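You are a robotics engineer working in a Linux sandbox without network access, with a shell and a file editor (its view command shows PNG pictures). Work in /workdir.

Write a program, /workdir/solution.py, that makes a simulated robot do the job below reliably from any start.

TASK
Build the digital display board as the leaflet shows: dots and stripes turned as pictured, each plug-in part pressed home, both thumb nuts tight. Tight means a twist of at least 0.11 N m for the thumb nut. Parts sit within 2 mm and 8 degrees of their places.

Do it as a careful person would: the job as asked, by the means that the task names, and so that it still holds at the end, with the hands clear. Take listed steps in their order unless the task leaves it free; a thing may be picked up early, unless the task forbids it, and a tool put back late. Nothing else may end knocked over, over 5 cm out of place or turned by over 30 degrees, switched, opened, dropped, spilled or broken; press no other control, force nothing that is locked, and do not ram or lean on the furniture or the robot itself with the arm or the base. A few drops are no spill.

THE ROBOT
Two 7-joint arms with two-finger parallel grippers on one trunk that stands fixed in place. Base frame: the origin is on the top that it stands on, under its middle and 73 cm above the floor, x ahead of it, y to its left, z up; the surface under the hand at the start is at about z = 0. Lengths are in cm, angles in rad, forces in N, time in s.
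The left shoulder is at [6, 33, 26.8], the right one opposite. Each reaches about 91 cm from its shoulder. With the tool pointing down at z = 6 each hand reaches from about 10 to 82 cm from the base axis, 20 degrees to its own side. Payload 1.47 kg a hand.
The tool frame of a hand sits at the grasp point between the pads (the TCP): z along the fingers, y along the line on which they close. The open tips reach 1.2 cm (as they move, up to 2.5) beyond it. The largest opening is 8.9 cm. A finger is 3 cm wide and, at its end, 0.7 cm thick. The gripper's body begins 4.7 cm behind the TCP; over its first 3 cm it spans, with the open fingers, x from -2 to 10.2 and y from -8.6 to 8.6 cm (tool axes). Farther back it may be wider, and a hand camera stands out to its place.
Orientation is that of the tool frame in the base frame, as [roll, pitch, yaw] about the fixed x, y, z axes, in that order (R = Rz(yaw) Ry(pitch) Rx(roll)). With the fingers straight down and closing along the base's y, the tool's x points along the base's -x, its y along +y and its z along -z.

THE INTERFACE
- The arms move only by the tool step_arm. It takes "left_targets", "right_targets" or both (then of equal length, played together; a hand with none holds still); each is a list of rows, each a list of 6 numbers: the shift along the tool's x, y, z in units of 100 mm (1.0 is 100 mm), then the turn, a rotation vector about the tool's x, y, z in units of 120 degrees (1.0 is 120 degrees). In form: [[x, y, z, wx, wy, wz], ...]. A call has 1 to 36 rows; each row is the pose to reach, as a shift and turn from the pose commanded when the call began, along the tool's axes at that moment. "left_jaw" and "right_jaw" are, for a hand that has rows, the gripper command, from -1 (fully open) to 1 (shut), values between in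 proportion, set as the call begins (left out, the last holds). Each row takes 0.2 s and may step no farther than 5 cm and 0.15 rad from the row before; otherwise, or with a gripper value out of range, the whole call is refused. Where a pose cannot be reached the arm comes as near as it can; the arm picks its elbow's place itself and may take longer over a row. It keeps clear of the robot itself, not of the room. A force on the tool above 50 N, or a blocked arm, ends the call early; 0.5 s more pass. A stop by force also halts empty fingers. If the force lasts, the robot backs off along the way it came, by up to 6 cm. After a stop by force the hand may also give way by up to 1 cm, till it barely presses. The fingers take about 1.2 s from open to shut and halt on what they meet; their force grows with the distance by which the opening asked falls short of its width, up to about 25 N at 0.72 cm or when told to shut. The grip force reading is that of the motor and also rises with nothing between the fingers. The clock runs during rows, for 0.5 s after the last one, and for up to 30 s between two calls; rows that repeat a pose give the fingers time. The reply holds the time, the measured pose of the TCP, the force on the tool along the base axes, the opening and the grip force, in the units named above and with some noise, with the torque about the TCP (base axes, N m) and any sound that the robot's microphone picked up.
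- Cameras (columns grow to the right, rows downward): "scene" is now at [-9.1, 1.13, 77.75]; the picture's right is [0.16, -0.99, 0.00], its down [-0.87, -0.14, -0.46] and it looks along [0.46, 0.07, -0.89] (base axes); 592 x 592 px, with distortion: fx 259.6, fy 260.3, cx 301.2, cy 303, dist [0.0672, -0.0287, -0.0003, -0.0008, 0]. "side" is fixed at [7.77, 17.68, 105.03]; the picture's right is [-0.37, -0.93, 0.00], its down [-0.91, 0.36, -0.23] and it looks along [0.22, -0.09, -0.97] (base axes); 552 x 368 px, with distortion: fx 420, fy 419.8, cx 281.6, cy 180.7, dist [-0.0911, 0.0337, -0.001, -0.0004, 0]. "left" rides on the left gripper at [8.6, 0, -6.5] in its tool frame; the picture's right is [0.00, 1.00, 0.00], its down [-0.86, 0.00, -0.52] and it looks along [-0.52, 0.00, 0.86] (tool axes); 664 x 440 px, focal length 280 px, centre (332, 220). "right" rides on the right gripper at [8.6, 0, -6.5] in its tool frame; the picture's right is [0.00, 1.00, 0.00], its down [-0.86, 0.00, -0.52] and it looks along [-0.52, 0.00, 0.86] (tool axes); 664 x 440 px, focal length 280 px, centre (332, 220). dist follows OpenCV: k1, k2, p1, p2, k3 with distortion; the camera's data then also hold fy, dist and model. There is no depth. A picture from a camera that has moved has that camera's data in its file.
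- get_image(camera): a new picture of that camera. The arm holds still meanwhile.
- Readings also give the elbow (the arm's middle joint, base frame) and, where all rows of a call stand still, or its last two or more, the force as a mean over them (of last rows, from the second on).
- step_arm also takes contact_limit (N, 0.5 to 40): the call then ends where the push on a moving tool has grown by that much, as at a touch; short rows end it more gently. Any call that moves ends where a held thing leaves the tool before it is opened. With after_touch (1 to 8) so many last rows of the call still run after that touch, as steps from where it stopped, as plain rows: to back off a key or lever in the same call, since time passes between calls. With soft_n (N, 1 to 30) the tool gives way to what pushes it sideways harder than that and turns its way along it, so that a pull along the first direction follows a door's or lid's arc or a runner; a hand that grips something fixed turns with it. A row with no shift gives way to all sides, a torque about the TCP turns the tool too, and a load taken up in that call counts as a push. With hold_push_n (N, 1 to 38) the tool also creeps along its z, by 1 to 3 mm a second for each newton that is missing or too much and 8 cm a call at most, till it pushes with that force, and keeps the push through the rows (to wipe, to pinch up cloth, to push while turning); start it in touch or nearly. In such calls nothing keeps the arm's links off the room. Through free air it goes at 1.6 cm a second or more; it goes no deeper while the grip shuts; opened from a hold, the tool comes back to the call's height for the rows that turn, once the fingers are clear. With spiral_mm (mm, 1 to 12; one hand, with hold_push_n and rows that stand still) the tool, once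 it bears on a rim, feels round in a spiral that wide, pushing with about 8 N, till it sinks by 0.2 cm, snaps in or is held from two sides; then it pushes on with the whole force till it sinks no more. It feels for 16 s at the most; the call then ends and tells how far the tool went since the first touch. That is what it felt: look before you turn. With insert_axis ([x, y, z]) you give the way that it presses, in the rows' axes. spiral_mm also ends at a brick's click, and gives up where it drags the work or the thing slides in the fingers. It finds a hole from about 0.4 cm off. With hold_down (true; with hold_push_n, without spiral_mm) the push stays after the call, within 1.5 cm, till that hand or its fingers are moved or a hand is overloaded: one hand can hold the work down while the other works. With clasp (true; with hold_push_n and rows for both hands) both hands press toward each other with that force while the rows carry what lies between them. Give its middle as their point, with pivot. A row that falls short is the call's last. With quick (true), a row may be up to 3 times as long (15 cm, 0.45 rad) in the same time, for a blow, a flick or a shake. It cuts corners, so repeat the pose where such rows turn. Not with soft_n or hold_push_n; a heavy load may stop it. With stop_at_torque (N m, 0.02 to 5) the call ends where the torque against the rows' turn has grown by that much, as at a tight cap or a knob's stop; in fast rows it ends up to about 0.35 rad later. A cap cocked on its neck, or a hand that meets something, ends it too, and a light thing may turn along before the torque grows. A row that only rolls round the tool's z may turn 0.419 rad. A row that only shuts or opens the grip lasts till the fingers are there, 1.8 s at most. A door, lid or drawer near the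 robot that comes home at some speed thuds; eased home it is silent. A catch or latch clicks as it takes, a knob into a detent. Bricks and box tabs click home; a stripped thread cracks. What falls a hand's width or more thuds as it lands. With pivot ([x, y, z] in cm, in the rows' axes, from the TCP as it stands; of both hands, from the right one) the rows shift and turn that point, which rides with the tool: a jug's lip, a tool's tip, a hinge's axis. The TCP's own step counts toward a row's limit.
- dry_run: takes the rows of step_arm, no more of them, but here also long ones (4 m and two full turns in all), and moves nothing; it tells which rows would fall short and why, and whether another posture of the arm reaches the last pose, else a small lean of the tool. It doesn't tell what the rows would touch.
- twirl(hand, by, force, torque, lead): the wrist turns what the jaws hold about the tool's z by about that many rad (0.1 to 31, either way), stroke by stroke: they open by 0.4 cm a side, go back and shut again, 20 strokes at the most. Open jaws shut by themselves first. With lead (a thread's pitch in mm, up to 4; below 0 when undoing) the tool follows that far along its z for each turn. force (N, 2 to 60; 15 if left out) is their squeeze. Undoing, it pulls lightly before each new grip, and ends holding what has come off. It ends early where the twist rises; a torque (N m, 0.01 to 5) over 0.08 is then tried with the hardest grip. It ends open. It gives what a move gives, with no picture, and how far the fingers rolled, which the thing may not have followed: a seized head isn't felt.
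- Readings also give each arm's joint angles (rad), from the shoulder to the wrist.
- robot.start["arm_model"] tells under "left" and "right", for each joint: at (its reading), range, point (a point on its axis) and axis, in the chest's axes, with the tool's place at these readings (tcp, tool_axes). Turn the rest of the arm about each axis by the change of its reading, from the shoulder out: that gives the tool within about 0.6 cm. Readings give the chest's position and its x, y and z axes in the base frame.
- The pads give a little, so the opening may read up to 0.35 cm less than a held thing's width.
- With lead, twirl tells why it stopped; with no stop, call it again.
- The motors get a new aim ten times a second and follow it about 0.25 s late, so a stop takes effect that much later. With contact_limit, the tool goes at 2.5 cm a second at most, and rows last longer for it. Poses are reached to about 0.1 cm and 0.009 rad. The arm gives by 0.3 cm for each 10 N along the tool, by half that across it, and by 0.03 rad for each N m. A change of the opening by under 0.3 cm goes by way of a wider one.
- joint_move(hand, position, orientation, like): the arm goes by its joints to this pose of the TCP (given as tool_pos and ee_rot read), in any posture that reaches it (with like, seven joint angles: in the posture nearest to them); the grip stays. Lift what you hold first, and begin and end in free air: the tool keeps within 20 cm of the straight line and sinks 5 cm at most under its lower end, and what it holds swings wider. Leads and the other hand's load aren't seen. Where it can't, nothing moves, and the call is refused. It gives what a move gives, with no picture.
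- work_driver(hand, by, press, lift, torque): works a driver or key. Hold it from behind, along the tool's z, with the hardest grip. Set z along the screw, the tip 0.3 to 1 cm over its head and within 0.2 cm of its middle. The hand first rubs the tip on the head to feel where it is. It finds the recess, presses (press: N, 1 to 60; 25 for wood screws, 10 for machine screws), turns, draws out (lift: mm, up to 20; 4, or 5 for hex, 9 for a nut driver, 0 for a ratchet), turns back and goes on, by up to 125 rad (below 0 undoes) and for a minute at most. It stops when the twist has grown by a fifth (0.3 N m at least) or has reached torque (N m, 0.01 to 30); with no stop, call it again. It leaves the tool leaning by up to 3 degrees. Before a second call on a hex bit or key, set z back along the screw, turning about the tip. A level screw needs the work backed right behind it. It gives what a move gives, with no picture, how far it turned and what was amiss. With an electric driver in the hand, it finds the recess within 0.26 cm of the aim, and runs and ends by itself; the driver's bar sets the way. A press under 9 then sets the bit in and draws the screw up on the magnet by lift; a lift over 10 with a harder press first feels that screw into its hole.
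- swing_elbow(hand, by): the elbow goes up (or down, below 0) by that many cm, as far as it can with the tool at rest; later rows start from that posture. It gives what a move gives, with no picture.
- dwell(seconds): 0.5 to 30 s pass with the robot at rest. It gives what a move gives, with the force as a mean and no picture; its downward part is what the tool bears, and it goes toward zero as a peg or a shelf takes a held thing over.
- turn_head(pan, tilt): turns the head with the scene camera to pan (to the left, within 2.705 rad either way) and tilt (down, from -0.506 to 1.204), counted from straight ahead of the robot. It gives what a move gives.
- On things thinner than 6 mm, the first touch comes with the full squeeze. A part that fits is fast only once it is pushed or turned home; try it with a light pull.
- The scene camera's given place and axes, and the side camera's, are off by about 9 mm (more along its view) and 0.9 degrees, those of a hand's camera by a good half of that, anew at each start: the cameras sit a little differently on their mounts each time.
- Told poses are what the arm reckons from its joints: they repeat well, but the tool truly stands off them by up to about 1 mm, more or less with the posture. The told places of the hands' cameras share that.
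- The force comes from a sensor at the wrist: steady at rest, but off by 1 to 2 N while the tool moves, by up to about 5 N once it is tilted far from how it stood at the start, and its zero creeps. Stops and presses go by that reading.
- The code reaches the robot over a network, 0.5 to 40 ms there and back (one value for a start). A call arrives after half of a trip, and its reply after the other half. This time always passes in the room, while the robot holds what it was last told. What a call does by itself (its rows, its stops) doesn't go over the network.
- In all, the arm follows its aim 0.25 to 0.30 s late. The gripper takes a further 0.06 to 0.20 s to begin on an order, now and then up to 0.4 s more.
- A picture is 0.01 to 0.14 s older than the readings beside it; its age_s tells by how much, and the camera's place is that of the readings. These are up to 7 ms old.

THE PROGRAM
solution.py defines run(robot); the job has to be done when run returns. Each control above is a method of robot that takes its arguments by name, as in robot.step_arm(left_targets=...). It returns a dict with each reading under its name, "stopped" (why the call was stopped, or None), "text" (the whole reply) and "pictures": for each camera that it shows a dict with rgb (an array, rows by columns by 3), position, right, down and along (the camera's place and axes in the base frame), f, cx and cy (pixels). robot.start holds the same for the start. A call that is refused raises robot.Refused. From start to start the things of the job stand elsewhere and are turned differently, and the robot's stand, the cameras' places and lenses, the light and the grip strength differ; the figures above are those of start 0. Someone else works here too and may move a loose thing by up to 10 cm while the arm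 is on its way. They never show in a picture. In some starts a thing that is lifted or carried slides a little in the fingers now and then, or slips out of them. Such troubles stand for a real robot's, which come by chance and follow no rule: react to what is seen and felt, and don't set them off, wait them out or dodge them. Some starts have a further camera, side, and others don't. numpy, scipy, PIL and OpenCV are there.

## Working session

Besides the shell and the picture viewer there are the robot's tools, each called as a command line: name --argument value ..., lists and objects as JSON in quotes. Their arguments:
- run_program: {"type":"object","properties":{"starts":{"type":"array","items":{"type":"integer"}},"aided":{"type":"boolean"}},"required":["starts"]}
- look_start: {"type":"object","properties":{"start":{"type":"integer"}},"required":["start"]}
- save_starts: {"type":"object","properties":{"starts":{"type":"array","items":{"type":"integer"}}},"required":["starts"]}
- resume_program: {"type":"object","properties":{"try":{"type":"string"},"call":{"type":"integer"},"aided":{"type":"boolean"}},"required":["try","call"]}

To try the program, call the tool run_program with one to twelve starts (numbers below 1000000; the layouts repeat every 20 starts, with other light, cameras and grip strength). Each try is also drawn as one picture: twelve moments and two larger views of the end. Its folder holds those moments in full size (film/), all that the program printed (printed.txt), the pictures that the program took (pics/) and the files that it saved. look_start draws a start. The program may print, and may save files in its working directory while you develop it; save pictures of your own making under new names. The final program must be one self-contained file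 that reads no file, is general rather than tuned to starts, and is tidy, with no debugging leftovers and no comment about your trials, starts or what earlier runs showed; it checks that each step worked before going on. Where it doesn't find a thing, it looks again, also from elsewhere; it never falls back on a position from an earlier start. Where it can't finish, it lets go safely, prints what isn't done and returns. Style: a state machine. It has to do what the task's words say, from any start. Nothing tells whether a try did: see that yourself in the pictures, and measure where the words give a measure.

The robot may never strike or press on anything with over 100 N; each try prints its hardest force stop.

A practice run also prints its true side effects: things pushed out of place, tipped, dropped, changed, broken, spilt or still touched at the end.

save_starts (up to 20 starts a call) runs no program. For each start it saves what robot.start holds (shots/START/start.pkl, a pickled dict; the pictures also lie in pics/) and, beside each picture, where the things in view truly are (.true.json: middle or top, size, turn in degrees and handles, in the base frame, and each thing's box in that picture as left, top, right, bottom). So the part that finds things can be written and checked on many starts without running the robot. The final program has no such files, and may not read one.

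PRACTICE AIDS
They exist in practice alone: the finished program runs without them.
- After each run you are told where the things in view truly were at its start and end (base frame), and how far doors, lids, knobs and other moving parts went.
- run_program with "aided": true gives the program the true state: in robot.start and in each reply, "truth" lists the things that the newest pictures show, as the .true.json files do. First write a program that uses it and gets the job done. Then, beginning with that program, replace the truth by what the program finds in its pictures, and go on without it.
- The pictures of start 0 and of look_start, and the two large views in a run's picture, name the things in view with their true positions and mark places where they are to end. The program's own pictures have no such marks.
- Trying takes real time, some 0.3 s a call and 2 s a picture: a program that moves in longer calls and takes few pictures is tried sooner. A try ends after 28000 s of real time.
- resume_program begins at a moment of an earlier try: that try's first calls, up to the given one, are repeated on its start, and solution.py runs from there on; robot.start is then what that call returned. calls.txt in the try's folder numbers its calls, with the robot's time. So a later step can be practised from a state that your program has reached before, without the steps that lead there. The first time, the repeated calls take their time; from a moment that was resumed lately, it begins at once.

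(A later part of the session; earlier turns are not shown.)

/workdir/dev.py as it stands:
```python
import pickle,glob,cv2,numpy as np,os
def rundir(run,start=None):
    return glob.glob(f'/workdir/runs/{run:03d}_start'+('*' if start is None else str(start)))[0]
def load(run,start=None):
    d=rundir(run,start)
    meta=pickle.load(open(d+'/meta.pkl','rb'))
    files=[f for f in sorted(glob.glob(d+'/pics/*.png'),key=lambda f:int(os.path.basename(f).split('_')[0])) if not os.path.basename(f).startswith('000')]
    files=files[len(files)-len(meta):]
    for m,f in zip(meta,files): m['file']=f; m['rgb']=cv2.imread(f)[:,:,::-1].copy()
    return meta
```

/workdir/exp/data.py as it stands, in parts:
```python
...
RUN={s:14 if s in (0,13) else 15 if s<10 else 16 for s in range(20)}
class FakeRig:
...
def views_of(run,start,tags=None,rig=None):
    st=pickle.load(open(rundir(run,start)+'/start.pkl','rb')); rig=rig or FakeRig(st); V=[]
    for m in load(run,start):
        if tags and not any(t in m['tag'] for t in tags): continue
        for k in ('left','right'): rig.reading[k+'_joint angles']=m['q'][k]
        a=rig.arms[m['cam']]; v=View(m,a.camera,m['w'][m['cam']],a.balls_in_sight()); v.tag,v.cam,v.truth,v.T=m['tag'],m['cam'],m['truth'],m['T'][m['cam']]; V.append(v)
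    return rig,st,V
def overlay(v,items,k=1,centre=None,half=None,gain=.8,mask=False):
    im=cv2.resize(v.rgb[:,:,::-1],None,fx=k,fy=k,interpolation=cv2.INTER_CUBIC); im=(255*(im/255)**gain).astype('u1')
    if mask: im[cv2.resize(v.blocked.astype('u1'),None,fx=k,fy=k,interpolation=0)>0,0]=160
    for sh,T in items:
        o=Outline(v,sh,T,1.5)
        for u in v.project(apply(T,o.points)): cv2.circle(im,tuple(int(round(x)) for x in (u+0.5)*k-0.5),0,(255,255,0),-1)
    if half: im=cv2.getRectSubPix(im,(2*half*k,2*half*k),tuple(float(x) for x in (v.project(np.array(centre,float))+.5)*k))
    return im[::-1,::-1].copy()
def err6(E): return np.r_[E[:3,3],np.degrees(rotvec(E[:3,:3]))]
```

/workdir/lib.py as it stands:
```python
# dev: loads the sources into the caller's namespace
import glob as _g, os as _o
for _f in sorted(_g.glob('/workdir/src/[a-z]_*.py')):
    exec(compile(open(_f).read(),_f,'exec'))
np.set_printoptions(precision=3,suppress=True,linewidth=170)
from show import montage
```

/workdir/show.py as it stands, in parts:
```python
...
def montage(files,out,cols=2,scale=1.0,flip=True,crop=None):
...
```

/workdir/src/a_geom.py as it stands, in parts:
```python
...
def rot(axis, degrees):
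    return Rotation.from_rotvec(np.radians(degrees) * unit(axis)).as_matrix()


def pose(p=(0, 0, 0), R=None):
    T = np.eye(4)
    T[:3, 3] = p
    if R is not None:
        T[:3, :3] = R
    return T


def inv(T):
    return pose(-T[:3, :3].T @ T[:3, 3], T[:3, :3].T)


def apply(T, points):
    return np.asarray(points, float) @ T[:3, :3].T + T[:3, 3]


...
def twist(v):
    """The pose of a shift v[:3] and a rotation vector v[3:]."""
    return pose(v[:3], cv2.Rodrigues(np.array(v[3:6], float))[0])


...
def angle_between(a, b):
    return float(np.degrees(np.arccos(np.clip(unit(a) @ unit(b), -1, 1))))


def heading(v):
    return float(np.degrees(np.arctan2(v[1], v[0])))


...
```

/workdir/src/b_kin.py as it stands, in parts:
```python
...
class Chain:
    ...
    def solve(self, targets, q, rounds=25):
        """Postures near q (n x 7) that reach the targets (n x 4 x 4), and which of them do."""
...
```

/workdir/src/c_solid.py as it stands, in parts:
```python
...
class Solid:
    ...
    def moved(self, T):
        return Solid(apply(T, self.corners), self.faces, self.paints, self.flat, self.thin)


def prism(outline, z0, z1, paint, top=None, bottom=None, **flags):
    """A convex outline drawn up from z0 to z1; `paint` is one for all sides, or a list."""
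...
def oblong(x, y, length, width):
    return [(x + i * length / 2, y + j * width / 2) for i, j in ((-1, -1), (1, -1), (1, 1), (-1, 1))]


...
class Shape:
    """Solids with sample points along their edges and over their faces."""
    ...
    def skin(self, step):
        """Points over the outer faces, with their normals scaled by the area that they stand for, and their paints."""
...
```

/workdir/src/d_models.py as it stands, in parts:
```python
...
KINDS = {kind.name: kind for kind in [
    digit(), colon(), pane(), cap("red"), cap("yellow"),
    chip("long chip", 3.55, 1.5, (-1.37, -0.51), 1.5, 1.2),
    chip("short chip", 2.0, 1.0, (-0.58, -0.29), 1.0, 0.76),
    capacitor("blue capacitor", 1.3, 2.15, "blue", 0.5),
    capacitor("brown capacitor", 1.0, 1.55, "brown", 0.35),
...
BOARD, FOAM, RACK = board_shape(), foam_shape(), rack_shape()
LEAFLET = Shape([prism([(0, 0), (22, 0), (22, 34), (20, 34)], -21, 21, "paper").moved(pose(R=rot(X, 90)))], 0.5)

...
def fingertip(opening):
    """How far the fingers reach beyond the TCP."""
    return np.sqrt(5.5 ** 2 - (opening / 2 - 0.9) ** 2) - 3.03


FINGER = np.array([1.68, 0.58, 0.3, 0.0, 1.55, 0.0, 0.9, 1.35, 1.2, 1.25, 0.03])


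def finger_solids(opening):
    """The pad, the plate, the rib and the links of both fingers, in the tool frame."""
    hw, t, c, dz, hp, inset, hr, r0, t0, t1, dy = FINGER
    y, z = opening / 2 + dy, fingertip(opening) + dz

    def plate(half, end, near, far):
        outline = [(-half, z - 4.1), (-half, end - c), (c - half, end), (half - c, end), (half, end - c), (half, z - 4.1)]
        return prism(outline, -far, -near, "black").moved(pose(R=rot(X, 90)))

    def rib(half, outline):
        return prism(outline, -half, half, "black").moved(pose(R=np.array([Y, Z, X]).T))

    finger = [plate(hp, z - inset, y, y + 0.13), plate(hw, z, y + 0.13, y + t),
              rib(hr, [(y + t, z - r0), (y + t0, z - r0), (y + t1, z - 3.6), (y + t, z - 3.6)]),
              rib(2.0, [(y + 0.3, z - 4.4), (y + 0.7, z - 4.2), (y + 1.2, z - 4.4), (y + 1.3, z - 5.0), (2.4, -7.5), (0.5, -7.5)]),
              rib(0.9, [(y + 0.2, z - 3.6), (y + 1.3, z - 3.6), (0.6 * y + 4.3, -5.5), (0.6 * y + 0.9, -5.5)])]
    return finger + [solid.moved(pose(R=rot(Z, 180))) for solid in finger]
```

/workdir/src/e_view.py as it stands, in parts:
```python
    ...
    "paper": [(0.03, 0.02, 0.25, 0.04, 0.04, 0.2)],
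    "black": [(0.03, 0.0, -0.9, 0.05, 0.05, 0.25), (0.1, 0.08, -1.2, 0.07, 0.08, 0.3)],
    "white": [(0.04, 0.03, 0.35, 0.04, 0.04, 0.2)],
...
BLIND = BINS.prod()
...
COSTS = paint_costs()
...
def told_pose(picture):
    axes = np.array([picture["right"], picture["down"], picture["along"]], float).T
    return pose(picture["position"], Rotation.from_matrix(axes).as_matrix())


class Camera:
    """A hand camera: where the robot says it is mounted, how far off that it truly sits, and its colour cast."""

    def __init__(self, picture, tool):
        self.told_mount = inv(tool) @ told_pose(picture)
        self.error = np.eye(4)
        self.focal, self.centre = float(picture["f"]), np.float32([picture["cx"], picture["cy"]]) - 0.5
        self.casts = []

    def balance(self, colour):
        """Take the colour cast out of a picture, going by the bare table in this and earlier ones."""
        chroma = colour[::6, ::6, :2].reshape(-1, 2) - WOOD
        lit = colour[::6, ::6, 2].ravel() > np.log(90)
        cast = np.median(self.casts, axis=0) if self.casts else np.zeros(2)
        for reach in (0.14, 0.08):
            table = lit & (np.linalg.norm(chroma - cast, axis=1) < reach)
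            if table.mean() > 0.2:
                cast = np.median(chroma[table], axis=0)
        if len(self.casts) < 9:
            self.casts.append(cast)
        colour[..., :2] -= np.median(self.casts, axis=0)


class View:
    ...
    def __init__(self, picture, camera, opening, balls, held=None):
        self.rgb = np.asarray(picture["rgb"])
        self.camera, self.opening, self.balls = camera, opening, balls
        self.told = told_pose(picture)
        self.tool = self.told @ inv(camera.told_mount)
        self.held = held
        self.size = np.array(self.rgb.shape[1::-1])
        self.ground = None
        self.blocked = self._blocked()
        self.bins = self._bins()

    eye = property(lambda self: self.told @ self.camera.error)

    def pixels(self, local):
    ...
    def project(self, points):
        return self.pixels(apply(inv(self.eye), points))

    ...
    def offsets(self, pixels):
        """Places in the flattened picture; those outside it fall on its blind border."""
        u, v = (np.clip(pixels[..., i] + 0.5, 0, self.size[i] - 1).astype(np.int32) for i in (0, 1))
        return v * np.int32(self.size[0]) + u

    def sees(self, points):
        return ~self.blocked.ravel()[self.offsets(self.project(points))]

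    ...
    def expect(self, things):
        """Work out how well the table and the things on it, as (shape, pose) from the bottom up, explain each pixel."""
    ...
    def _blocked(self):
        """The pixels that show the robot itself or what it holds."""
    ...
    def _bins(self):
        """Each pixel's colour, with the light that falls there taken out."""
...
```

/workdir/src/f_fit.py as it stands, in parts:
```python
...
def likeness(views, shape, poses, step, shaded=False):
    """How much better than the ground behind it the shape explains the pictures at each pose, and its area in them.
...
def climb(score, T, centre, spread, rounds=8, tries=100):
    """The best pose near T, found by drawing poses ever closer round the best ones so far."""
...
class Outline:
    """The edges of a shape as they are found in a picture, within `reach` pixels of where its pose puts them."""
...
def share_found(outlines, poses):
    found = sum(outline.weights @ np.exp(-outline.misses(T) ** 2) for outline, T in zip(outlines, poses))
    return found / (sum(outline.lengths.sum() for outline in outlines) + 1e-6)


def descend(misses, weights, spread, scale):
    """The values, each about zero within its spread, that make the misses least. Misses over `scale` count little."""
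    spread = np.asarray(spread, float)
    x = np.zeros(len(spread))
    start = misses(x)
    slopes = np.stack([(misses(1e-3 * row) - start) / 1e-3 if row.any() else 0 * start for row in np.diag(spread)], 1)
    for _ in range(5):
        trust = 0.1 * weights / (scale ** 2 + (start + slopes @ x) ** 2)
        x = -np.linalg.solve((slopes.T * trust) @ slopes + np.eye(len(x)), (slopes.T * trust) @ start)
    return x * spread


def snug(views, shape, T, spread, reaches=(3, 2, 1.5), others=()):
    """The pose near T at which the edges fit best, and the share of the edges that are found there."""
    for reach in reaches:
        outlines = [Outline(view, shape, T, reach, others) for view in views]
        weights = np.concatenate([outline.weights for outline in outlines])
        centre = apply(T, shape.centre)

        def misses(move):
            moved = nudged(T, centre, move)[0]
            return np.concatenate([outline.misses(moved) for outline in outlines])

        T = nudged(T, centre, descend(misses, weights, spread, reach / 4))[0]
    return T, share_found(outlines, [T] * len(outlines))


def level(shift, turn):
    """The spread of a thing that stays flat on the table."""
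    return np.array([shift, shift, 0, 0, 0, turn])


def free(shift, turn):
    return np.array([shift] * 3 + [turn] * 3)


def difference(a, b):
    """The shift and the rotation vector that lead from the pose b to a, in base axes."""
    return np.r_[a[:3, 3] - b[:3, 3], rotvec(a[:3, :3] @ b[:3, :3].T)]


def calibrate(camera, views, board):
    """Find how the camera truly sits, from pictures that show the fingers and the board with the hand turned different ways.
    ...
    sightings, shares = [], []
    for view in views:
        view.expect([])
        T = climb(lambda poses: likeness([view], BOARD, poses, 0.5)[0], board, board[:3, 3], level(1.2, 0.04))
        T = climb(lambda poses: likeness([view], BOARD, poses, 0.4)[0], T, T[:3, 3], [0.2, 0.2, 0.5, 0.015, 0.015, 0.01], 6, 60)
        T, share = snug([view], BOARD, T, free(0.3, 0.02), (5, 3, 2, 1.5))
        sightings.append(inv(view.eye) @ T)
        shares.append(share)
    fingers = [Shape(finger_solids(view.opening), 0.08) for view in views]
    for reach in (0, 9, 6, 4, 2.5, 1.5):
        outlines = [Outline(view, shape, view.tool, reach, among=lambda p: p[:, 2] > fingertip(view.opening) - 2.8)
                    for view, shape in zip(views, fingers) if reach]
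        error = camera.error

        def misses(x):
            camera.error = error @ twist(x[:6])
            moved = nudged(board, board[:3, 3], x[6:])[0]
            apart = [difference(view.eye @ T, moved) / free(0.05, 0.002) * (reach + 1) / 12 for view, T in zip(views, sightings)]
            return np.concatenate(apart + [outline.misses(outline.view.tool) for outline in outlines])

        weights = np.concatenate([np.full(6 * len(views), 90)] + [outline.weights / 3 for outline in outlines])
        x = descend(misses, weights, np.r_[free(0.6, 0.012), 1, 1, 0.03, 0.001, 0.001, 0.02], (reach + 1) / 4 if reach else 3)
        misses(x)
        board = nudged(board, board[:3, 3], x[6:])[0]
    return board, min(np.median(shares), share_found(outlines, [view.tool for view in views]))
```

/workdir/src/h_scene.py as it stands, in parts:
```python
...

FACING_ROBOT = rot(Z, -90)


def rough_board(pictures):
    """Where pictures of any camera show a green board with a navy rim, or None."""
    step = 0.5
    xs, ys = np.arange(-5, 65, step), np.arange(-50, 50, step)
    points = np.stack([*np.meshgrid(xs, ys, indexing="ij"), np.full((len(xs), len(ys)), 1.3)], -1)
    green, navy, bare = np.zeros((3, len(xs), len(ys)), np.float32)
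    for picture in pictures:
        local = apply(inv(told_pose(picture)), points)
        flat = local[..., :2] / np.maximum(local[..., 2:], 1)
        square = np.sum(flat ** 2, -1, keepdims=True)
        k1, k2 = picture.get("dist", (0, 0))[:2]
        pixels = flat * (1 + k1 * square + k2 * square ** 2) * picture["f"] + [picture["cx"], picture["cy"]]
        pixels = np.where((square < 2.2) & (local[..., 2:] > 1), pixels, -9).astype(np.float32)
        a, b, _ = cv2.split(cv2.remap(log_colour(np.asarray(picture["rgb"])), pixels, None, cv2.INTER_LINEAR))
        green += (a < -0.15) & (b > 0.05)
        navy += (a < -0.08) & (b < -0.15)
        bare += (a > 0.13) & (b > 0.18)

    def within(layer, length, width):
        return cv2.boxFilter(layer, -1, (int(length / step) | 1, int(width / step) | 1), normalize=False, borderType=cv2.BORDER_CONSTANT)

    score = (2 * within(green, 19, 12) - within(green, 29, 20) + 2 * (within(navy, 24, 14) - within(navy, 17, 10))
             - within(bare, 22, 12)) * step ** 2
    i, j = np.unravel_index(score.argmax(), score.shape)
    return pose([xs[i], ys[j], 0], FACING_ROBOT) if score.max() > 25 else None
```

View /workdir/start0/pics/000_scene.png

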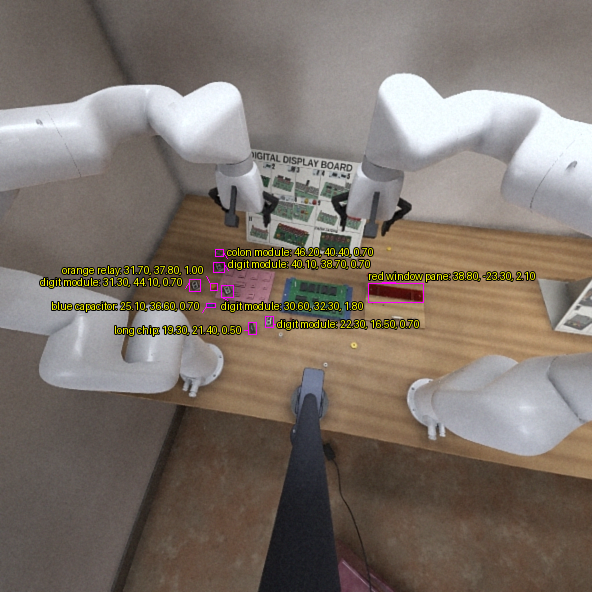

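```bash
cd /workdir; python3 - <<'EOF'
import re
p='src/d_models.py'; s=open(p).read()
i=s.index('FINGER = np.array')
s=s[:i]+'''def finger_solids(opening):
    """The plate, the rib and the links of both fingers, in the tool frame."""
    y, z = 0.51 * opening - 0.014, fingertip(opening)

    def rib(half, outline):
        return prism(outline, -half, half, "black").moved(pose(R=np.array([Y, Z, X]).T))

    plate = [(-1.6, z - 4.1), (-1.6, z - 0.23), (-1.37, z), (1.37, z), (1.6, z - 0.23), (1.6, z - 4.1)]
    finger = [prism(plate, -y - 0.62, -y, "black").moved(pose(R=rot(X, 90))),
              rib(0.8, oblong(y + 0.96, z - 2.4, 0.69, 2.48)),
              rib(2.3, [(y + 0.1, z - 4.4), (y + 0.7, z - 3.9), (y + 1.5, z - 4.2), (y + 1.6, z - 5.0), (2.7, -7.5), (0.3, -7.5)]),
              rib(1.1, [(y, z - 3.4), (y + 1.5, z - 3.4), (0.6 * y + 4.5, -5.5), (0.6 * y + 0.7, -5.5)])]
    return finger + [solid.moved(pose(R=rot(Z, 180))) for solid in finger]
'''
open(p,'w').write(s)

p='src/e_view.py'; s=open(p).read()
s=s.replace('''    """A hand camera: where the robot says it is mounted, how far off that it truly sits, and its colour cast."""
''','''    """A hand camera: where the robot says it is mounted, how far off it and the fingers truly sit, and its colour cast."""
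''')
s=s.replace('''        self.error = np.eye(4)
''','''        self.error, self.finger_error = np.eye(4), np.eye(4)
''')
s=s.replace('''        self.tool = self.told @ inv(camera.told_mount)
''','')
s=s.replace('''        self.ground = None
        self.blocked = self._blocked()
        self.bins = self._bins()

    eye = property(lambda self: self.told @ self.camera.error)
''','''        self.ground = self.blocked = self.bins = None
        self.develop()

    eye = property(lambda self: self.told @ self.camera.error)
    tool = property(lambda self: self.told @ inv(self.camera.told_mount) @ self.camera.finger_error)

    def develop(self):
        self.blocked = self._blocked()
        self.bins = self._bins()
''')
open(p,'w').write(s)

p='src/f_fit.py'; s=open(p).read()
i=s.index('    fingers = [Shape(finger_solids')
s=s[:i]+'''    fingers = [Shape(finger_solids(view.opening), 0.08) for view in views]
    spread = np.r_[free(0.4, 0.006), 0.07, 0.07, 0.04, 1, 1, 0.003]
    x = np.zeros(len(spread))
    for reach in (0, 9, 6, 4, 2.5, 1.5, 1.5):
        outlines = [Outline(view, shape, view.tool, reach, among=lambda p: p[:, 2] > fingertip(view.opening) - 2.8)
                    for view, shape in zip(views, fingers) if reach]

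        def misses(values):
            camera.error, camera.finger_error = twist(values[:6]), pose(values[6:9])
            place = board @ twist(np.r_[values[9:11], 0, 0, 0, values[11]])
            apart = [difference(view.eye @ T, place) / free(0.05, 0.002) * (reach + 1) / 12 for view, T in zip(views, sightings)]
            return np.concatenate(apart + [outline.misses(outline.view.tool) for outline in outlines])

        weights = np.concatenate([np.full(6 * len(views), 90)] + [outline.weights / 3 for outline in outlines])
        x = descend(misses, weights, spread, (reach + 1) / 4 if reach else 3, x)
        misses(x)
    for view in views:
        view.develop()
    return board @ twist(np.r_[x[9:11], 0, 0, 0, x[11]]), min(np.median(shares), share_found(outlines, [view.tool for view in views]))
'''
old=s[s.index('def descend('):s.index('def snug(')]
new='''def descend(misses, weights, spread, scale, guess=0):
    """The values, each about zero within its spread, that make the misses least. Misses over `scale` count little."""
    spread = np.asarray(spread, float)
    guess = guess + np.zeros(len(spread))
    start = misses(guess)
    slopes = np.stack([(misses(guess + 1e-3 * row) - start) / 1e-3 if row.any() else 0 * start for row in np.diag(spread)], 1)
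    x = guess / np.maximum(spread, 1e-9)
    start = start - slopes @ x
    for _ in range(5):
        trust = 0.1 * weights / (scale ** 2 + (start + slopes @ x) ** 2)
        x = -np.linalg.solve((slopes.T * trust) @ slopes + np.eye(len(x)), (slopes.T * trust) @ start)
    return x * spread


'''
s=s.replace(old,new)
open(p,'w').write(s)
EOF
cat > exp/t_cal.py <<'EOF'
from data import *
import sys
out={}
for s in range(20):
    t=time.time(); rig,st,V=views_of(RUN[s],s,['calib']); B0=rough_board(list(st['pictures'].values())); line=f'{s:2d}'
    out[s]={}
    for n,a in rig.arms.items():
        B,f=calibrate(a.camera,[v for v in V if v.cam==n],B0); out[s][n]=(a.camera.error,B,a.camera.finger_error)
        line+=f' | {B[:2,3].round(2)} {heading(B[:3,0]):.2f} f={f:.2f} {err6(a.camera.error).round(1)} {a.camera.finger_error[:3,3].round(2)}'
    print(line,round(time.time()-t,1),flush=True)
    if s==13: montage([overlay(v,[(BOARD,out[s][v.cam][1])],mask=True) for v in V[2:6]],'v/m.png',2,1,flip=False)
pickle.dump(out,open('exp/cal.pkl','wb'))
print(np.mean([np.r_[err6(c[0]),c[2][:3,3]] for o in out.values() for c in o.values()],0),np.std([np.r_[err6(c[0]),c[2][:3,3]] for o in out.values() for c in o.values()],0))
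EOF
./py exp/t_cal.py
```

```text
 0 | [32.77  2.2 ] -90.25 f=0.75 [-0.2  0.1 -0.3  0.2 -0.1 -0.2] [ 0.08 -0.12 -0.04] | [33.11  2.28] -90.04 f=0.81 [-0.3  0.4 -0.  -0.1 -0.2  0.4] [-0.02  0.01 -0.05] 4.1
 1 | [27.86 -2.74] -89.96 f=0.77 [ 0.5  0.8 -0.1 -0.2 -0.   0.1] [0.15 0.08 0.02] | [28.02 -2.79] -90.11 f=0.79 [-0.7  0.2  0.  -0.1 -0.3  0. ] [ 0.01 -0.03 -0.04] 3.6
 2 | [23.05 -7.92] -90.03 f=0.78 [-0.1 -0.4  0.9 -0.2 -0.1  0.7] [-0.03 -0.15 -0.02] | [23.02 -7.7 ] -89.98 f=0.77 [-0.1  0.1  0.2 -0.  -0.2 -0.1] [ 0.    0.04 -0.  ] 3.7
 3 | [33.19 -7.84] -90.12 f=0.80 [ 0.   0.2  0.6 -0.5 -0.   0.4] [-0.11 -0.05 -0.  ] | [33.02 -7.72] -90.14 f=0.79 [-0.7 -0.3 -0.1 -0.3  0.3  0.4] [0.06 0.04 0.04] 3.8
 4 | [33.03 -2.65] -89.94 f=0.76 [-0.2  0.3  0.2  0.   0.3  0.3] [0.04 0.13 0.05] | [32.96 -2.74] -89.96 f=0.81 [-0.4 -0.1  0.6 -0.1  0.1  0.1] [ 0.02 -0.02  0.01] 3.4
 5 | [32.91  2.33] -90.03 f=0.82 [-0.4  0.   0.3 -0.4  0.  -0.1] [ 0.09  0.06 -0.  ] | [33.02  2.24] -89.98 f=0.79 [ 0.2  0.4 -2.  -0.5 -0.1  0.1] [-0.01 -0.02  0.  ] 3.6
 6 | [33.07 -2.61] -89.97 f=0.77 [-0.1  0.  -0.6  0.4  0.1  0.3] [-0.03  0.1  -0.02] | [32.91 -2.77] -89.93 f=0.79 [-0.2 -0.  -0.2 -0.1 -0.3  0.4] [ 0.05 -0.    0.02] 3.5
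 7 | [22.86 -7.77] -90.12 f=0.81 [-0.1 -0.3 -0.6  0.3  0.2 -0.7] [ 0.12 -0.01  0.01] | [23.03 -7.82] -89.97 f=0.79 [ 0.1  0.4 -0.1  0.2  0.2 -0.1] [-0.02 -0.03 -0.04] 3.7
 8 | [32.83 -2.87] -90.09 f=0.80 [-0.1 -0.1  0.1 -0.2  0.4  0.2] [ 0.09 -0.05 -0.02] | [33.04 -2.7 ] -89.95 f=0.80 [-0.1 -0.1  0.   0.   0.3  0.1] [-0.03  0.05 -0.01] 3.5
 9 | [27.8  -2.75] -90.02 f=0.77 [ 0.3  0.4  0.1  0.2  0.1 -0.2] [ 0.14 -0.01 -0.03] | [27.97 -2.74] -89.91 f=0.77 [ 0.4 -0.3  0.3 -0.1  0.1  0.5] [-0.03 -0.02 -0.03] 3.6
10 | [33.08 -7.74] -90.03 f=0.77 [ 0.2  0.2 -0.2 -0.1 -0.4  0.4] [-0.09  0.04 -0.02] | [32.96 -7.78] -90.00 f=0.76 [ 0.3 -0.6 -0.6 -0.3 -0.   0.4] [ 0.04 -0.01 -0.04] 3.4
11 | [32.84  2.26] -90.00 f=0.78 [ 0.1 -0.4  0.6 -0.1 -0.3 -0.4] [ 0.1   0.02 -0.02] | [33.1   2.25] -89.95 f=0.79 [ 0.  -0.4  0.3  0.2 -0.2 -0.6] [-0.04  0.01  0.  ] 3.4
12 | [23.08 -2.66] -89.96 f=0.76 [ 0.4  0.3  0.6 -0.2 -0.1 -0.1] [-0.04  0.08 -0.03] | [22.96 -2.79] -90.00 f=0.81 [-0.2  0.4  0.   0.1  0.1 -0.1] [ 0.01 -0.03 -0.  ] 3.6
13 | [ 32.93 -12.59] -90.12 f=0.76 [-0.5 -0.3 -0.3  0.2  0.4  0.4] [0.04 0.15 0.01] | [ 32.93 -12.77] -90.03 f=0.73 [-0.5 -0.  -0.5 -0.4 -0.1 -0.7] [ 0.   -0.03  0.01] 3.7
14 | [32.9   2.29] -90.03 f=0.78 [ 0.5 -0.2  0.   0.  -0.3  0.4] [0.09 0.09 0.02] | [33.09  2.17] -89.93 f=0.77 [-0.4 -0.2 -0.4  0.1 -0.1 -0. ] [-0.02 -0.02 -0.04] 3.5
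15 | [28.19 -7.73] -90.15 f=0.72 [ 0.1 -0.7 -0.4  0.  -0.  -0.3] [-0.13 -0.05 -0.05] | [27.96 -7.75] -89.97 f=0.73 [-0.2 -0.2  0.7 -0.1 -0.4  0.2] [ 0.05  0.04 -0.05] 3.5
16 | [22.85 -7.82] -89.97 f=0.78 [ 0.2  0.4 -0.9  0.2 -0.4 -0.7] [ 0.13 -0.05 -0.05] | [23.05 -7.75] -89.89 f=0.73 [-0.6  0.7 -0.7 -0.2 -0.4  0.2] [-0.05  0.   -0.02] 3.4
17 | [32.88  2.16] -90.01 f=0.77 [ 0.5  0.2  0.2  0.3 -0.2  0.1] [ 0.09 -0.1  -0.02] | [33.02  2.31] -89.91 f=0.76 [ 0.1 -0.1 -0.8  0.6 -0.4 -0. ] [-0.03 -0.01 -0.06] 3.3
18 | [33.11 -7.71] -90.03 f=0.80 [-0.1  0.1 -0.6 -0.3 -0.  -0.2] [-0.09  0.04 -0.02] | [33.04 -7.74] -90.08 f=0.80 [ 0.3  0.3  0.7  0.1 -0.3 -0.1] [ 0.04 -0.    0.05] 3.5
19 | [32.81 -7.83] -90.07 f=0.77 [-0.5 -0.1  0.2 -0.  -0.6 -0.1] [0.13 0.03 0.04] | [33.06 -7.72] -90.09 f=0.79 [-0.2 -0.2 -0.6  0.1  0.3 -0.2] [-0.02 -0.01  0.05] 3.7
[-0.071  0.025 -0.088 -0.037 -0.064  0.032  0.02   0.004 -0.01 ] [0.323 0.332 0.547 0.235 0.249 0.338 0.07  0.061 0.03 ]
```

View /workdir/v/m.png

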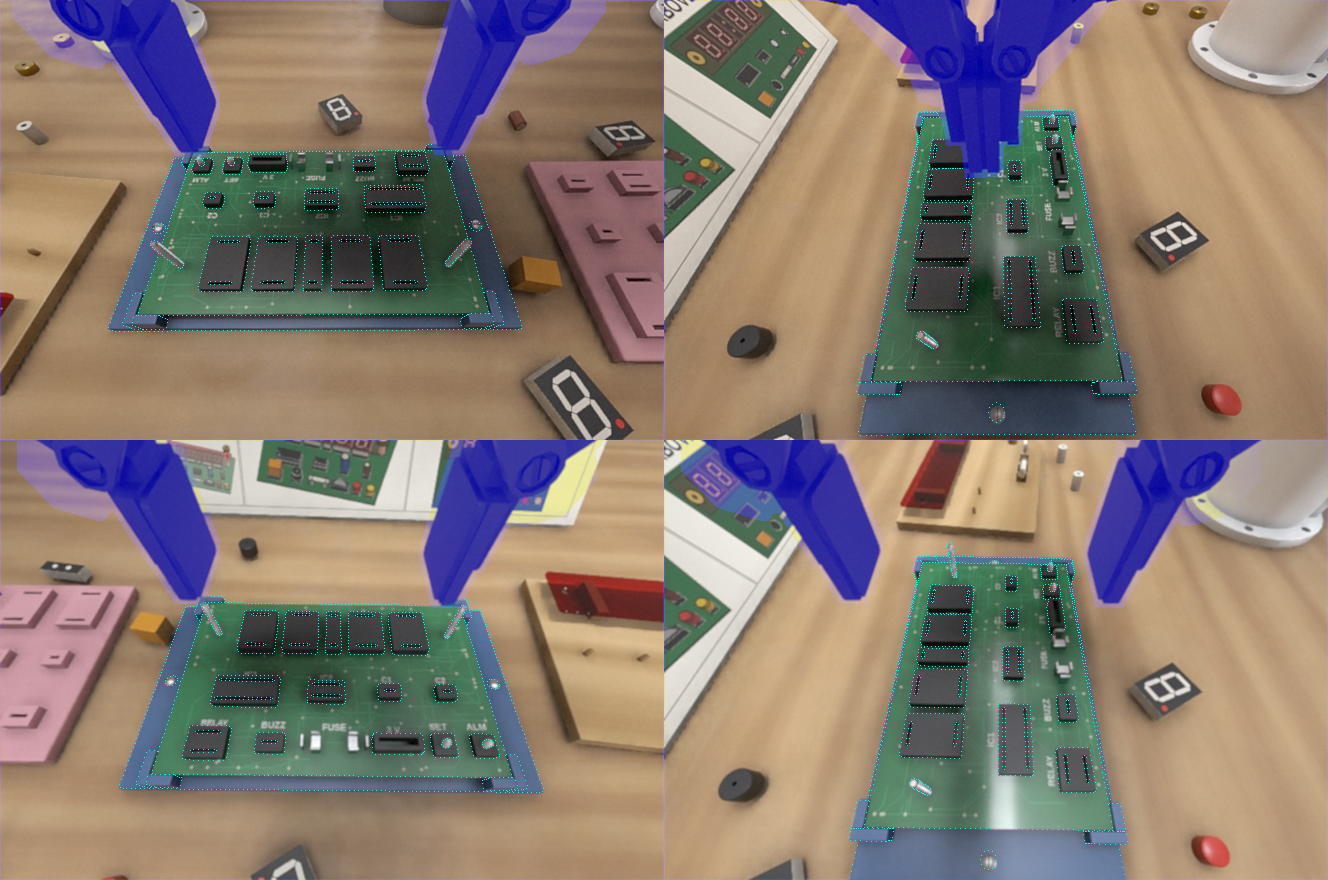

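```bash
cd /workdir; cat >> exp/data.py <<'EOF'
def calibrated(s,tags=None):
    cal=pickle.load(open('/workdir/exp/cal.pkl','rb'))[s]
    st=pickle.load(open(rundir(RUN[s],s)+'/start.pkl','rb')); rig=FakeRig(st)
    for n,a in rig.arms.items(): a.camera.error,_,a.camera.finger_error=cal[n]
    rig,st,V=views_of(RUN[s],s,tags,rig)
    B=pose((cal['left'][1][:3,3]+cal['right'][1][:3,3])/2,rot(Z,-90))
    return rig,st,V,B
def all_truth(V):
    out={}
    for v in V:
        for t in v.truth or []: out[(t['name'],tuple(np.round(t['centre'],0)))]=t
    return list(out.values())
EOF
cat > exp/q.py <<'EOF'
from data import *
rig,st,V,B=calibrated(13,['survey'])
montage([v.rgb[:,:,::-1] for v in V],'v/m.png',3,0.8)
for t in all_truth(V): print(t)
EOF
./py exp/q.py | cut -c1-220
```

```text
{'name': 'coin cell', 'centre': [29.7, -42.3, 2.0], 'size': [2.0, 0.3, 2.0], 'yaw': -96.0, 'tilt': 6, 'foot_top_z': [0.9, 3.1]}
{'name': 'white spacer', 'centre': [25.0, -43.5, 0.9], 'size': [1.1, 1.1, 1.7], 'yaw': 173.0, 'tilt': 0, 'foot_top_z': [0.0, 1.7]}
{'name': 'white spacer', 'centre': [24.0, -37.0, 0.9], 'size': [1.1, 1.1, 1.7], 'yaw': 86.0, 'tilt': 0, 'foot_top_z': [0.0, 1.7]}
{'name': 'red window pane', 'centre': [39.2, -38.0, 2.1], 'size': [17.6, 4.2, 0.2], 'yaw': -96.0, 'tilt': 0, 'foot_top_z': [2.0, 2.3]}
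{'name': 'digit module', 'centre': [43.2, -0.1, 0.7], 'size': [2.5, 3.4, 1.4], 'yaw': 116.0, 'tilt': 0, 'foot_top_z': [0.0, 1.4]}
{'name': 'digit module', 'centre': [22.0, -11.0, 0.7], 'size': [2.5, 3.4, 1.4], 'yaw': 119.0, 'tilt': 0, 'foot_top_z': [0.0, 1.4]}
{'name': 'digit module', 'centre': [23.5, 22.7, 0.7], 'size': [2.5, 3.4, 1.4], 'yaw': 108.0, 'tilt': 0, 'foot_top_z': [0.0, 1.4]}
{'name': 'digit module', 'centre': [25.4, 11.4, 0.7], 'size': [2.5, 3.4, 1.4], 'yaw': 12.0, 'tilt': 0, 'foot_top_z': [0.0, 1.4]}
{'name': 'colon module', 'centre': [43.0, 9.6, 0.7], 'size': [1.0, 3.4, 1.4], 'yaw': -8.0, 'tilt': 0, 'foot_top_z': [0.0, 1.4]}
{'name': 'long chip', 'centre': [40.6, 24.5, 0.5], 'size': [3.6, 1.5, 1.0], 'yaw': -175.0, 'tilt': 0, 'foot_top_z': [0.0, 1.0]}
{'name': 'short chip', 'centre': [29.0, 20.7, 1.5], 'size': [2.0, 1.0, 1.0], 'yaw': 159.0, 'tilt': 0, 'foot_top_z': [1.0, 2.0]}
{'name': 'blue capacitor', 'centre': [45.1, 21.0, 0.7], 'size': [1.3, 1.3, 2.7], 'yaw': -162.0, 'tilt': 90, 'foot_top_z': [-0.2, 1.5]}
{'name': 'brown capacitor', 'centre': [22.4, 4.4, 0.5], 'size': [1.0, 1.0, 2.1], 'yaw': -87.0, 'tilt': 90, 'foot_top_z': [-0.1, 1.1]}
{'name': 'orange relay', 'centre': [36.9, 0.1, 1.0], 'size': [1.9, 1.5, 2.0], 'yaw': 79.0, 'tilt': 0, 'foot_top_z': [0.0, 2.0]}
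{'name': 'buzzer module', 'centre': [46.3, -5.1, 0.8], 'size': [1.6, 1.6, 1.5], 'yaw': -11.0, 'tilt': 0, 'foot_top_z': [0.0, 1.5]}
{'name': 'white fuse', 'centre': [30.2, -37.5, 2.0], 'size': [3.2, 0.6, 0.6], 'yaw': -96.0, 'tilt': 14, 'foot_top_z': [1.6, 2.4]}
```

View /workdir/v/m.png

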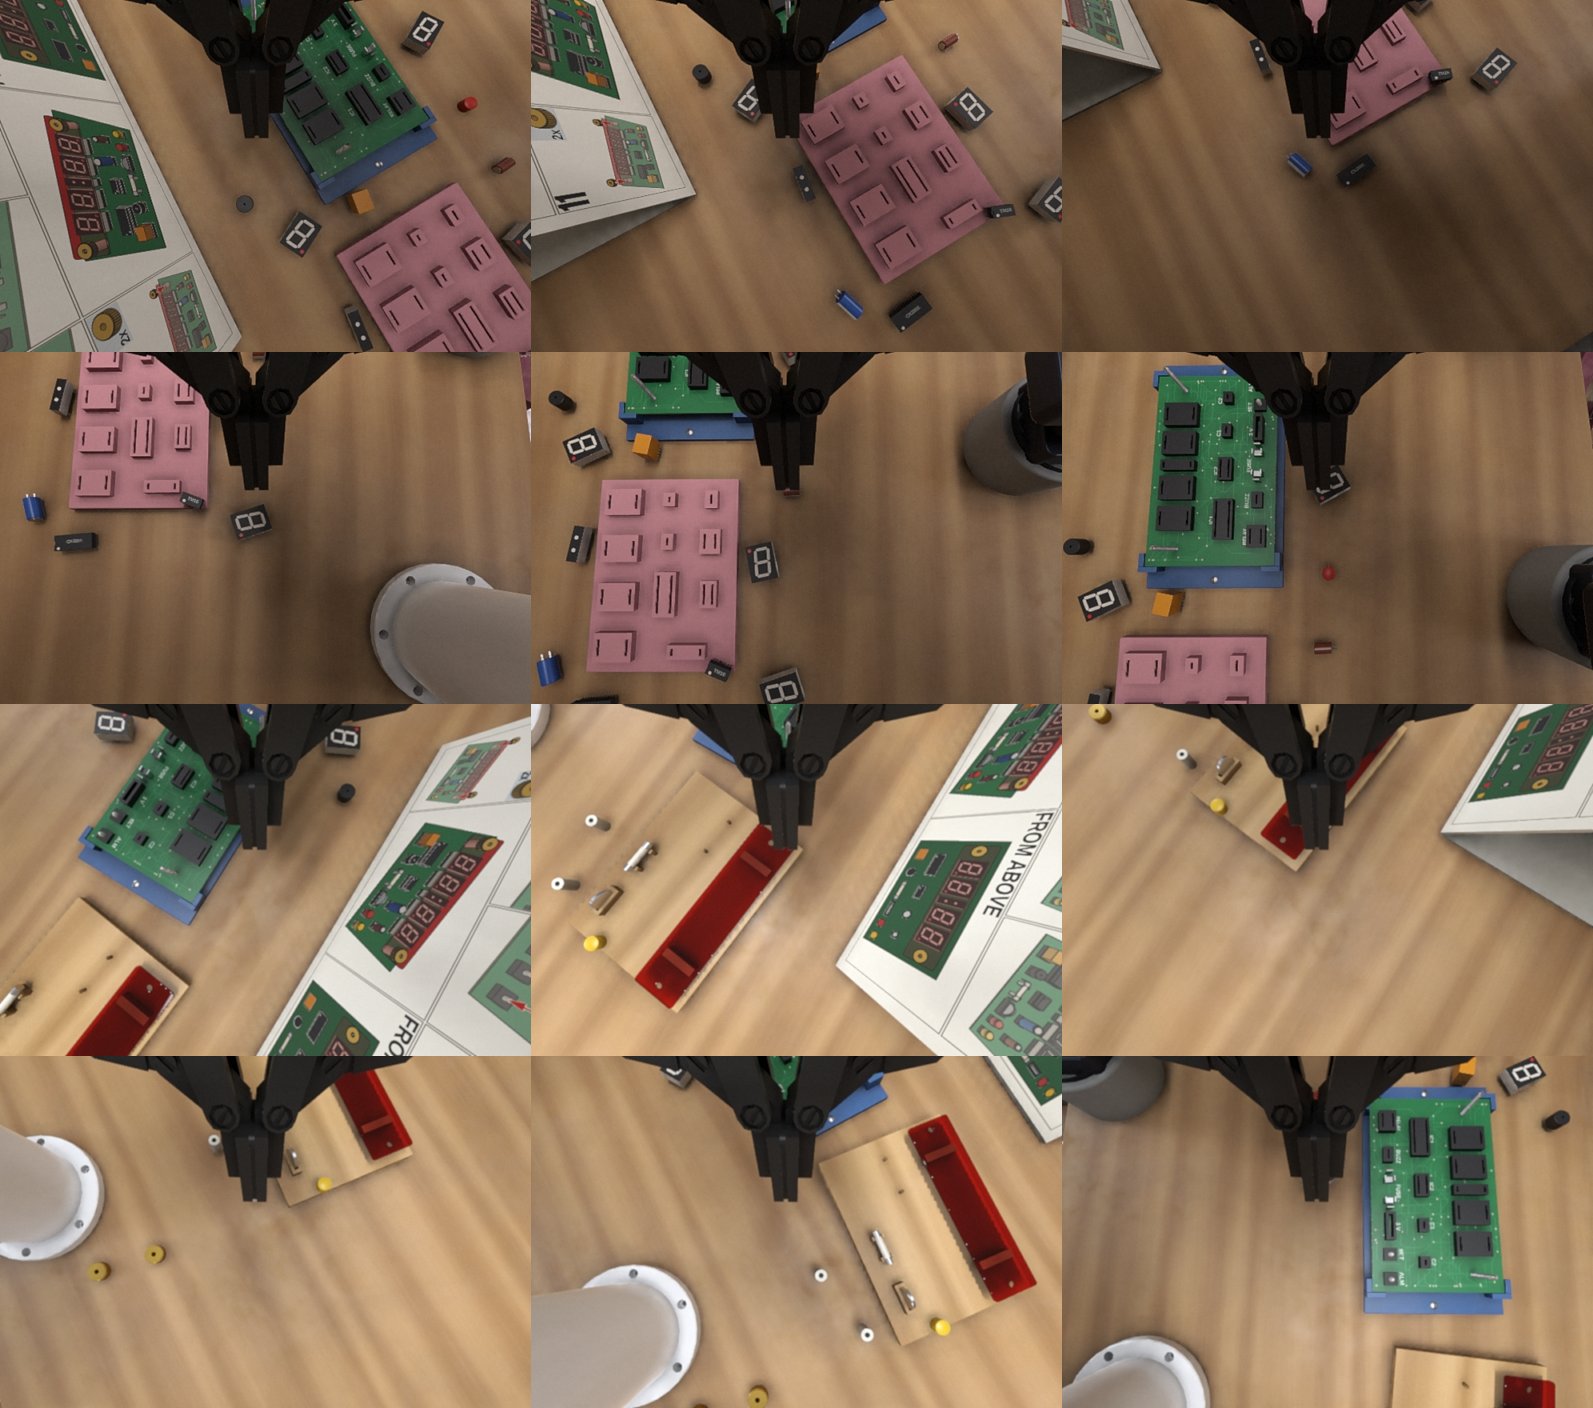

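```bash
cd /workdir; python3 - <<'EOF'
p='src/h_scene.py'; s=open(p).read()
s=s.replace('''FACING_ROBOT = rot(Z, -90)
''','''FACING_ROBOT = rot(Z, -90)
PLAN_STEP = 0.5
PLAN = np.stack(np.meshgrid(np.arange(-5, 70, PLAN_STEP), np.arange(-65, 60, PLAN_STEP), [0.0], indexing="ij"), -1)[:, :, 0]
''')
s=s.replace('''    step = 0.5
    xs, ys = np.arange(-5, 65, step), np.arange(-50, 50, step)
    points = np.stack([*np.meshgrid(xs, ys, indexing="ij"), np.full((len(xs), len(ys)), 1.3)], -1)
    green, navy, bare = np.zeros((3, len(xs), len(ys)), np.float32)
    for picture in pictures:
        local = apply(inv(told_pose(picture)), points)
''','''    green, navy, bare = np.zeros((3, *PLAN.shape[:2]), np.float32)
    for picture in pictures:
        local = apply(inv(told_pose(picture)), PLAN + 1.3 * Z)
''')
s=s.replace('''        return cv2.boxFilter(layer, -1, (int(length / step) | 1, int(width / step) | 1), normalize=False, borderType=cv2.BORDER_CONSTANT)
''','''        size = int(length / PLAN_STEP) | 1, int(width / PLAN_STEP) | 1
        return cv2.boxFilter(layer, -1, size, normalize=False, borderType=cv2.BORDER_CONSTANT) * PLAN_STEP ** 2
''')
s=s[:s.index('    score = (2 *')]+'''    score = (2 * within(green, 19, 12) - within(green, 29, 20) + 2 * (within(navy, 24, 14) - within(navy, 17, 10))
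             - within(bare, 22, 12))
    return pose(PLAN.reshape(-1, 3)[score.argmax()], FACING_ROBOT) if score.max() > 25 else None


def evidence(views, paint, z):
    """For each point of the plan at the height z, how much better the paint explains it than what is known so far."""
    total, count = np.zeros((2, *PLAN.shape[:2]), np.float32)
    for view in views:
        at = view.offsets(view.project(PLAN + z * Z))
        bins = view.bins.ravel()[at]
        weight = (bins != BLIND) * (20 / np.linalg.norm(PLAN - view.eye[:3, 3], axis=2)) ** 4
        total += weight * (view.ground.ravel()[at] - COSTS[paint, bins])
        count += weight
    return total / (count + 0.05)


def seek(views, shape, headings=range(0, 360, 5)):
    """Where a large thing stands on the table, and the share of its edges that are found there."""
    points, areas, paints = shape.skin(0.5)
    low = (areas[:, 2] > 0) & (points[:, 2] < 4)
    layers = {layer: evidence(views, *layer) for layer in set(zip(paints[low], np.round(points[low, 2] + 0.01)))}
    half = int(np.linalg.norm(points[low], axis=1).max() / PLAN_STEP) + 1
    starts = []
    for degrees in headings:
        cells = np.round(points @ rot(Z, degrees)[:2].T / PLAN_STEP).astype(int) + half
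        score = 0
        for (paint, z), layer in layers.items():
            stencil = np.zeros((2 * half + 1, 2 * half + 1), np.float32)
            chosen = low & (paints == paint) & (np.round(points[:, 2] + 0.01) == z)
            np.add.at(stencil, tuple(cells[chosen].T), areas[chosen, 2])
            score = score + cv2.filter2D(layer, -1, stencil, borderType=cv2.BORDER_CONSTANT)
        starts.append((score.max(), pose(PLAN.reshape(-1, 3)[score.argmax()], rot(Z, degrees))))
    fits = []
    for _ in range(2):
        if starts:
            T = max(starts, key=lambda start: start[0])[1]
            starts = [start for start in starts if angle_between(start[1][:3, 0], T[:3, 0]) > 45]
            near = sorted(views, key=lambda view: -view.sees(apply(T, points[low][::7])).sum())[:5]
            T = climb(lambda poses: likeness(near, shape, poses, 0.6)[0], T, T[:3, 3], level(0.5, 0.04), 6, 60)
            fits.append(snug(near, shape, T, level(0.3, 0.02), (5, 3, 2, 1.5)))
    return max(fits, key=lambda fit: fit[1])
'''
open(p,'w').write(s)
p='src/e_view.py'; s=open(p).read()
s=s.replace('''    "black": [''','''    "print": [(0.03, 0.02, 0.25, 0.04, 0.04, 0.2), (-0.3, 0.2, -0.3, 0.3, 0.2, 0.4)],
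    "black": [''')
open(p,'w').write(s)
p='src/d_models.py'; s=open(p).read()
s=s.replace('''LEAFLET = Shape([prism([(0, 0), (22, 0), (22, 34), (20, 34)], -21, 21, "paper").moved(pose(R=rot(X, 90)))], 0.5)''','''LEAFLET = Shape([prism([(0, 0), (22, 0), (22, 34), (20, 34)], -21, 21, "print").moved(pose(R=rot(X, 90)))], 0.5)
FULL_RACK = Shape(RACK.solids + [KINDS["pane"].solids[0].moved(pose([0, 4.5, 2]))], 0.3)''')
open(p,'w').write(s)
EOF
cat > exp/t_fix.py <<'EOF'
from data import *
import sys
out={}
for s in map(int,sys.argv[1:]):
    rig,st,V,B=calibrated(s); t=time.time()
    for v in V: v.expect([(BOARD,B)])
    r=[seek(V,FOAM),seek(V,FULL_RACK),seek(V,LEAFLET,range(-40,41,4))]
    out[s]=[T for T,f in r]
    print(s,B[:2,3].round(1),' | '.join(f'{(T[:2,3]-B[:2,3]).round(2)} {heading(T[:3,0]):.1f} f={f:.2f}' for T,f in r),round(time.time()-t,1),flush=True)
    pickle.dump(out[s],open(f'exp/fix{s}.pkl','wb'))
S=[v for v in V if v.tag=='survey']
montage([overlay(S[i],[(FOAM,r[0][0]),(FULL_RACK,r[1][0]),(LEAFLET,r[2][0])]) for i in (1,4,7,10)],'v/m.png',2,1.2,flip=False)
EOF
./py exp/t_fix.py 0 1 2 3 13
```

```text
0 [32.9  2.2] [ 1.39 25.19] -90.6 f=0.26 | [ 1.56 24.57] -90.1 f=0.24 | [20.29  9.3 ] -4.0 f=0.34 3.7
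1 [27.9 -2.8] [ 1.55 25.27] -89.3 f=0.25 | [ 1.44 24.67] 90.4 f=0.19 | [19.02 -7.85] -1.4 f=0.33 3.7
2 [23.  -7.8] [ 1.71 24.8 ] -89.9 f=0.29 | [ 1.38 25.  ] -90.1 f=0.24 | [17.77 -3.79] 5.0 f=0.26 3.4
3 [33.1 -7.8] [ 0.27 26.65] -91.4 f=0.26 | [ 0.16 27.04] 89.2 f=0.23 | [19.26 -1.4 ] -7.3 f=0.28 3.4
13 [ 32.9 -12.7] [ 1.7  24.99] -90.2 f=0.23 | [ 0.78 25.1 ] -90.1 f=0.18 | [20.07 -6.  ] 3.7 f=0.19 3.4
```

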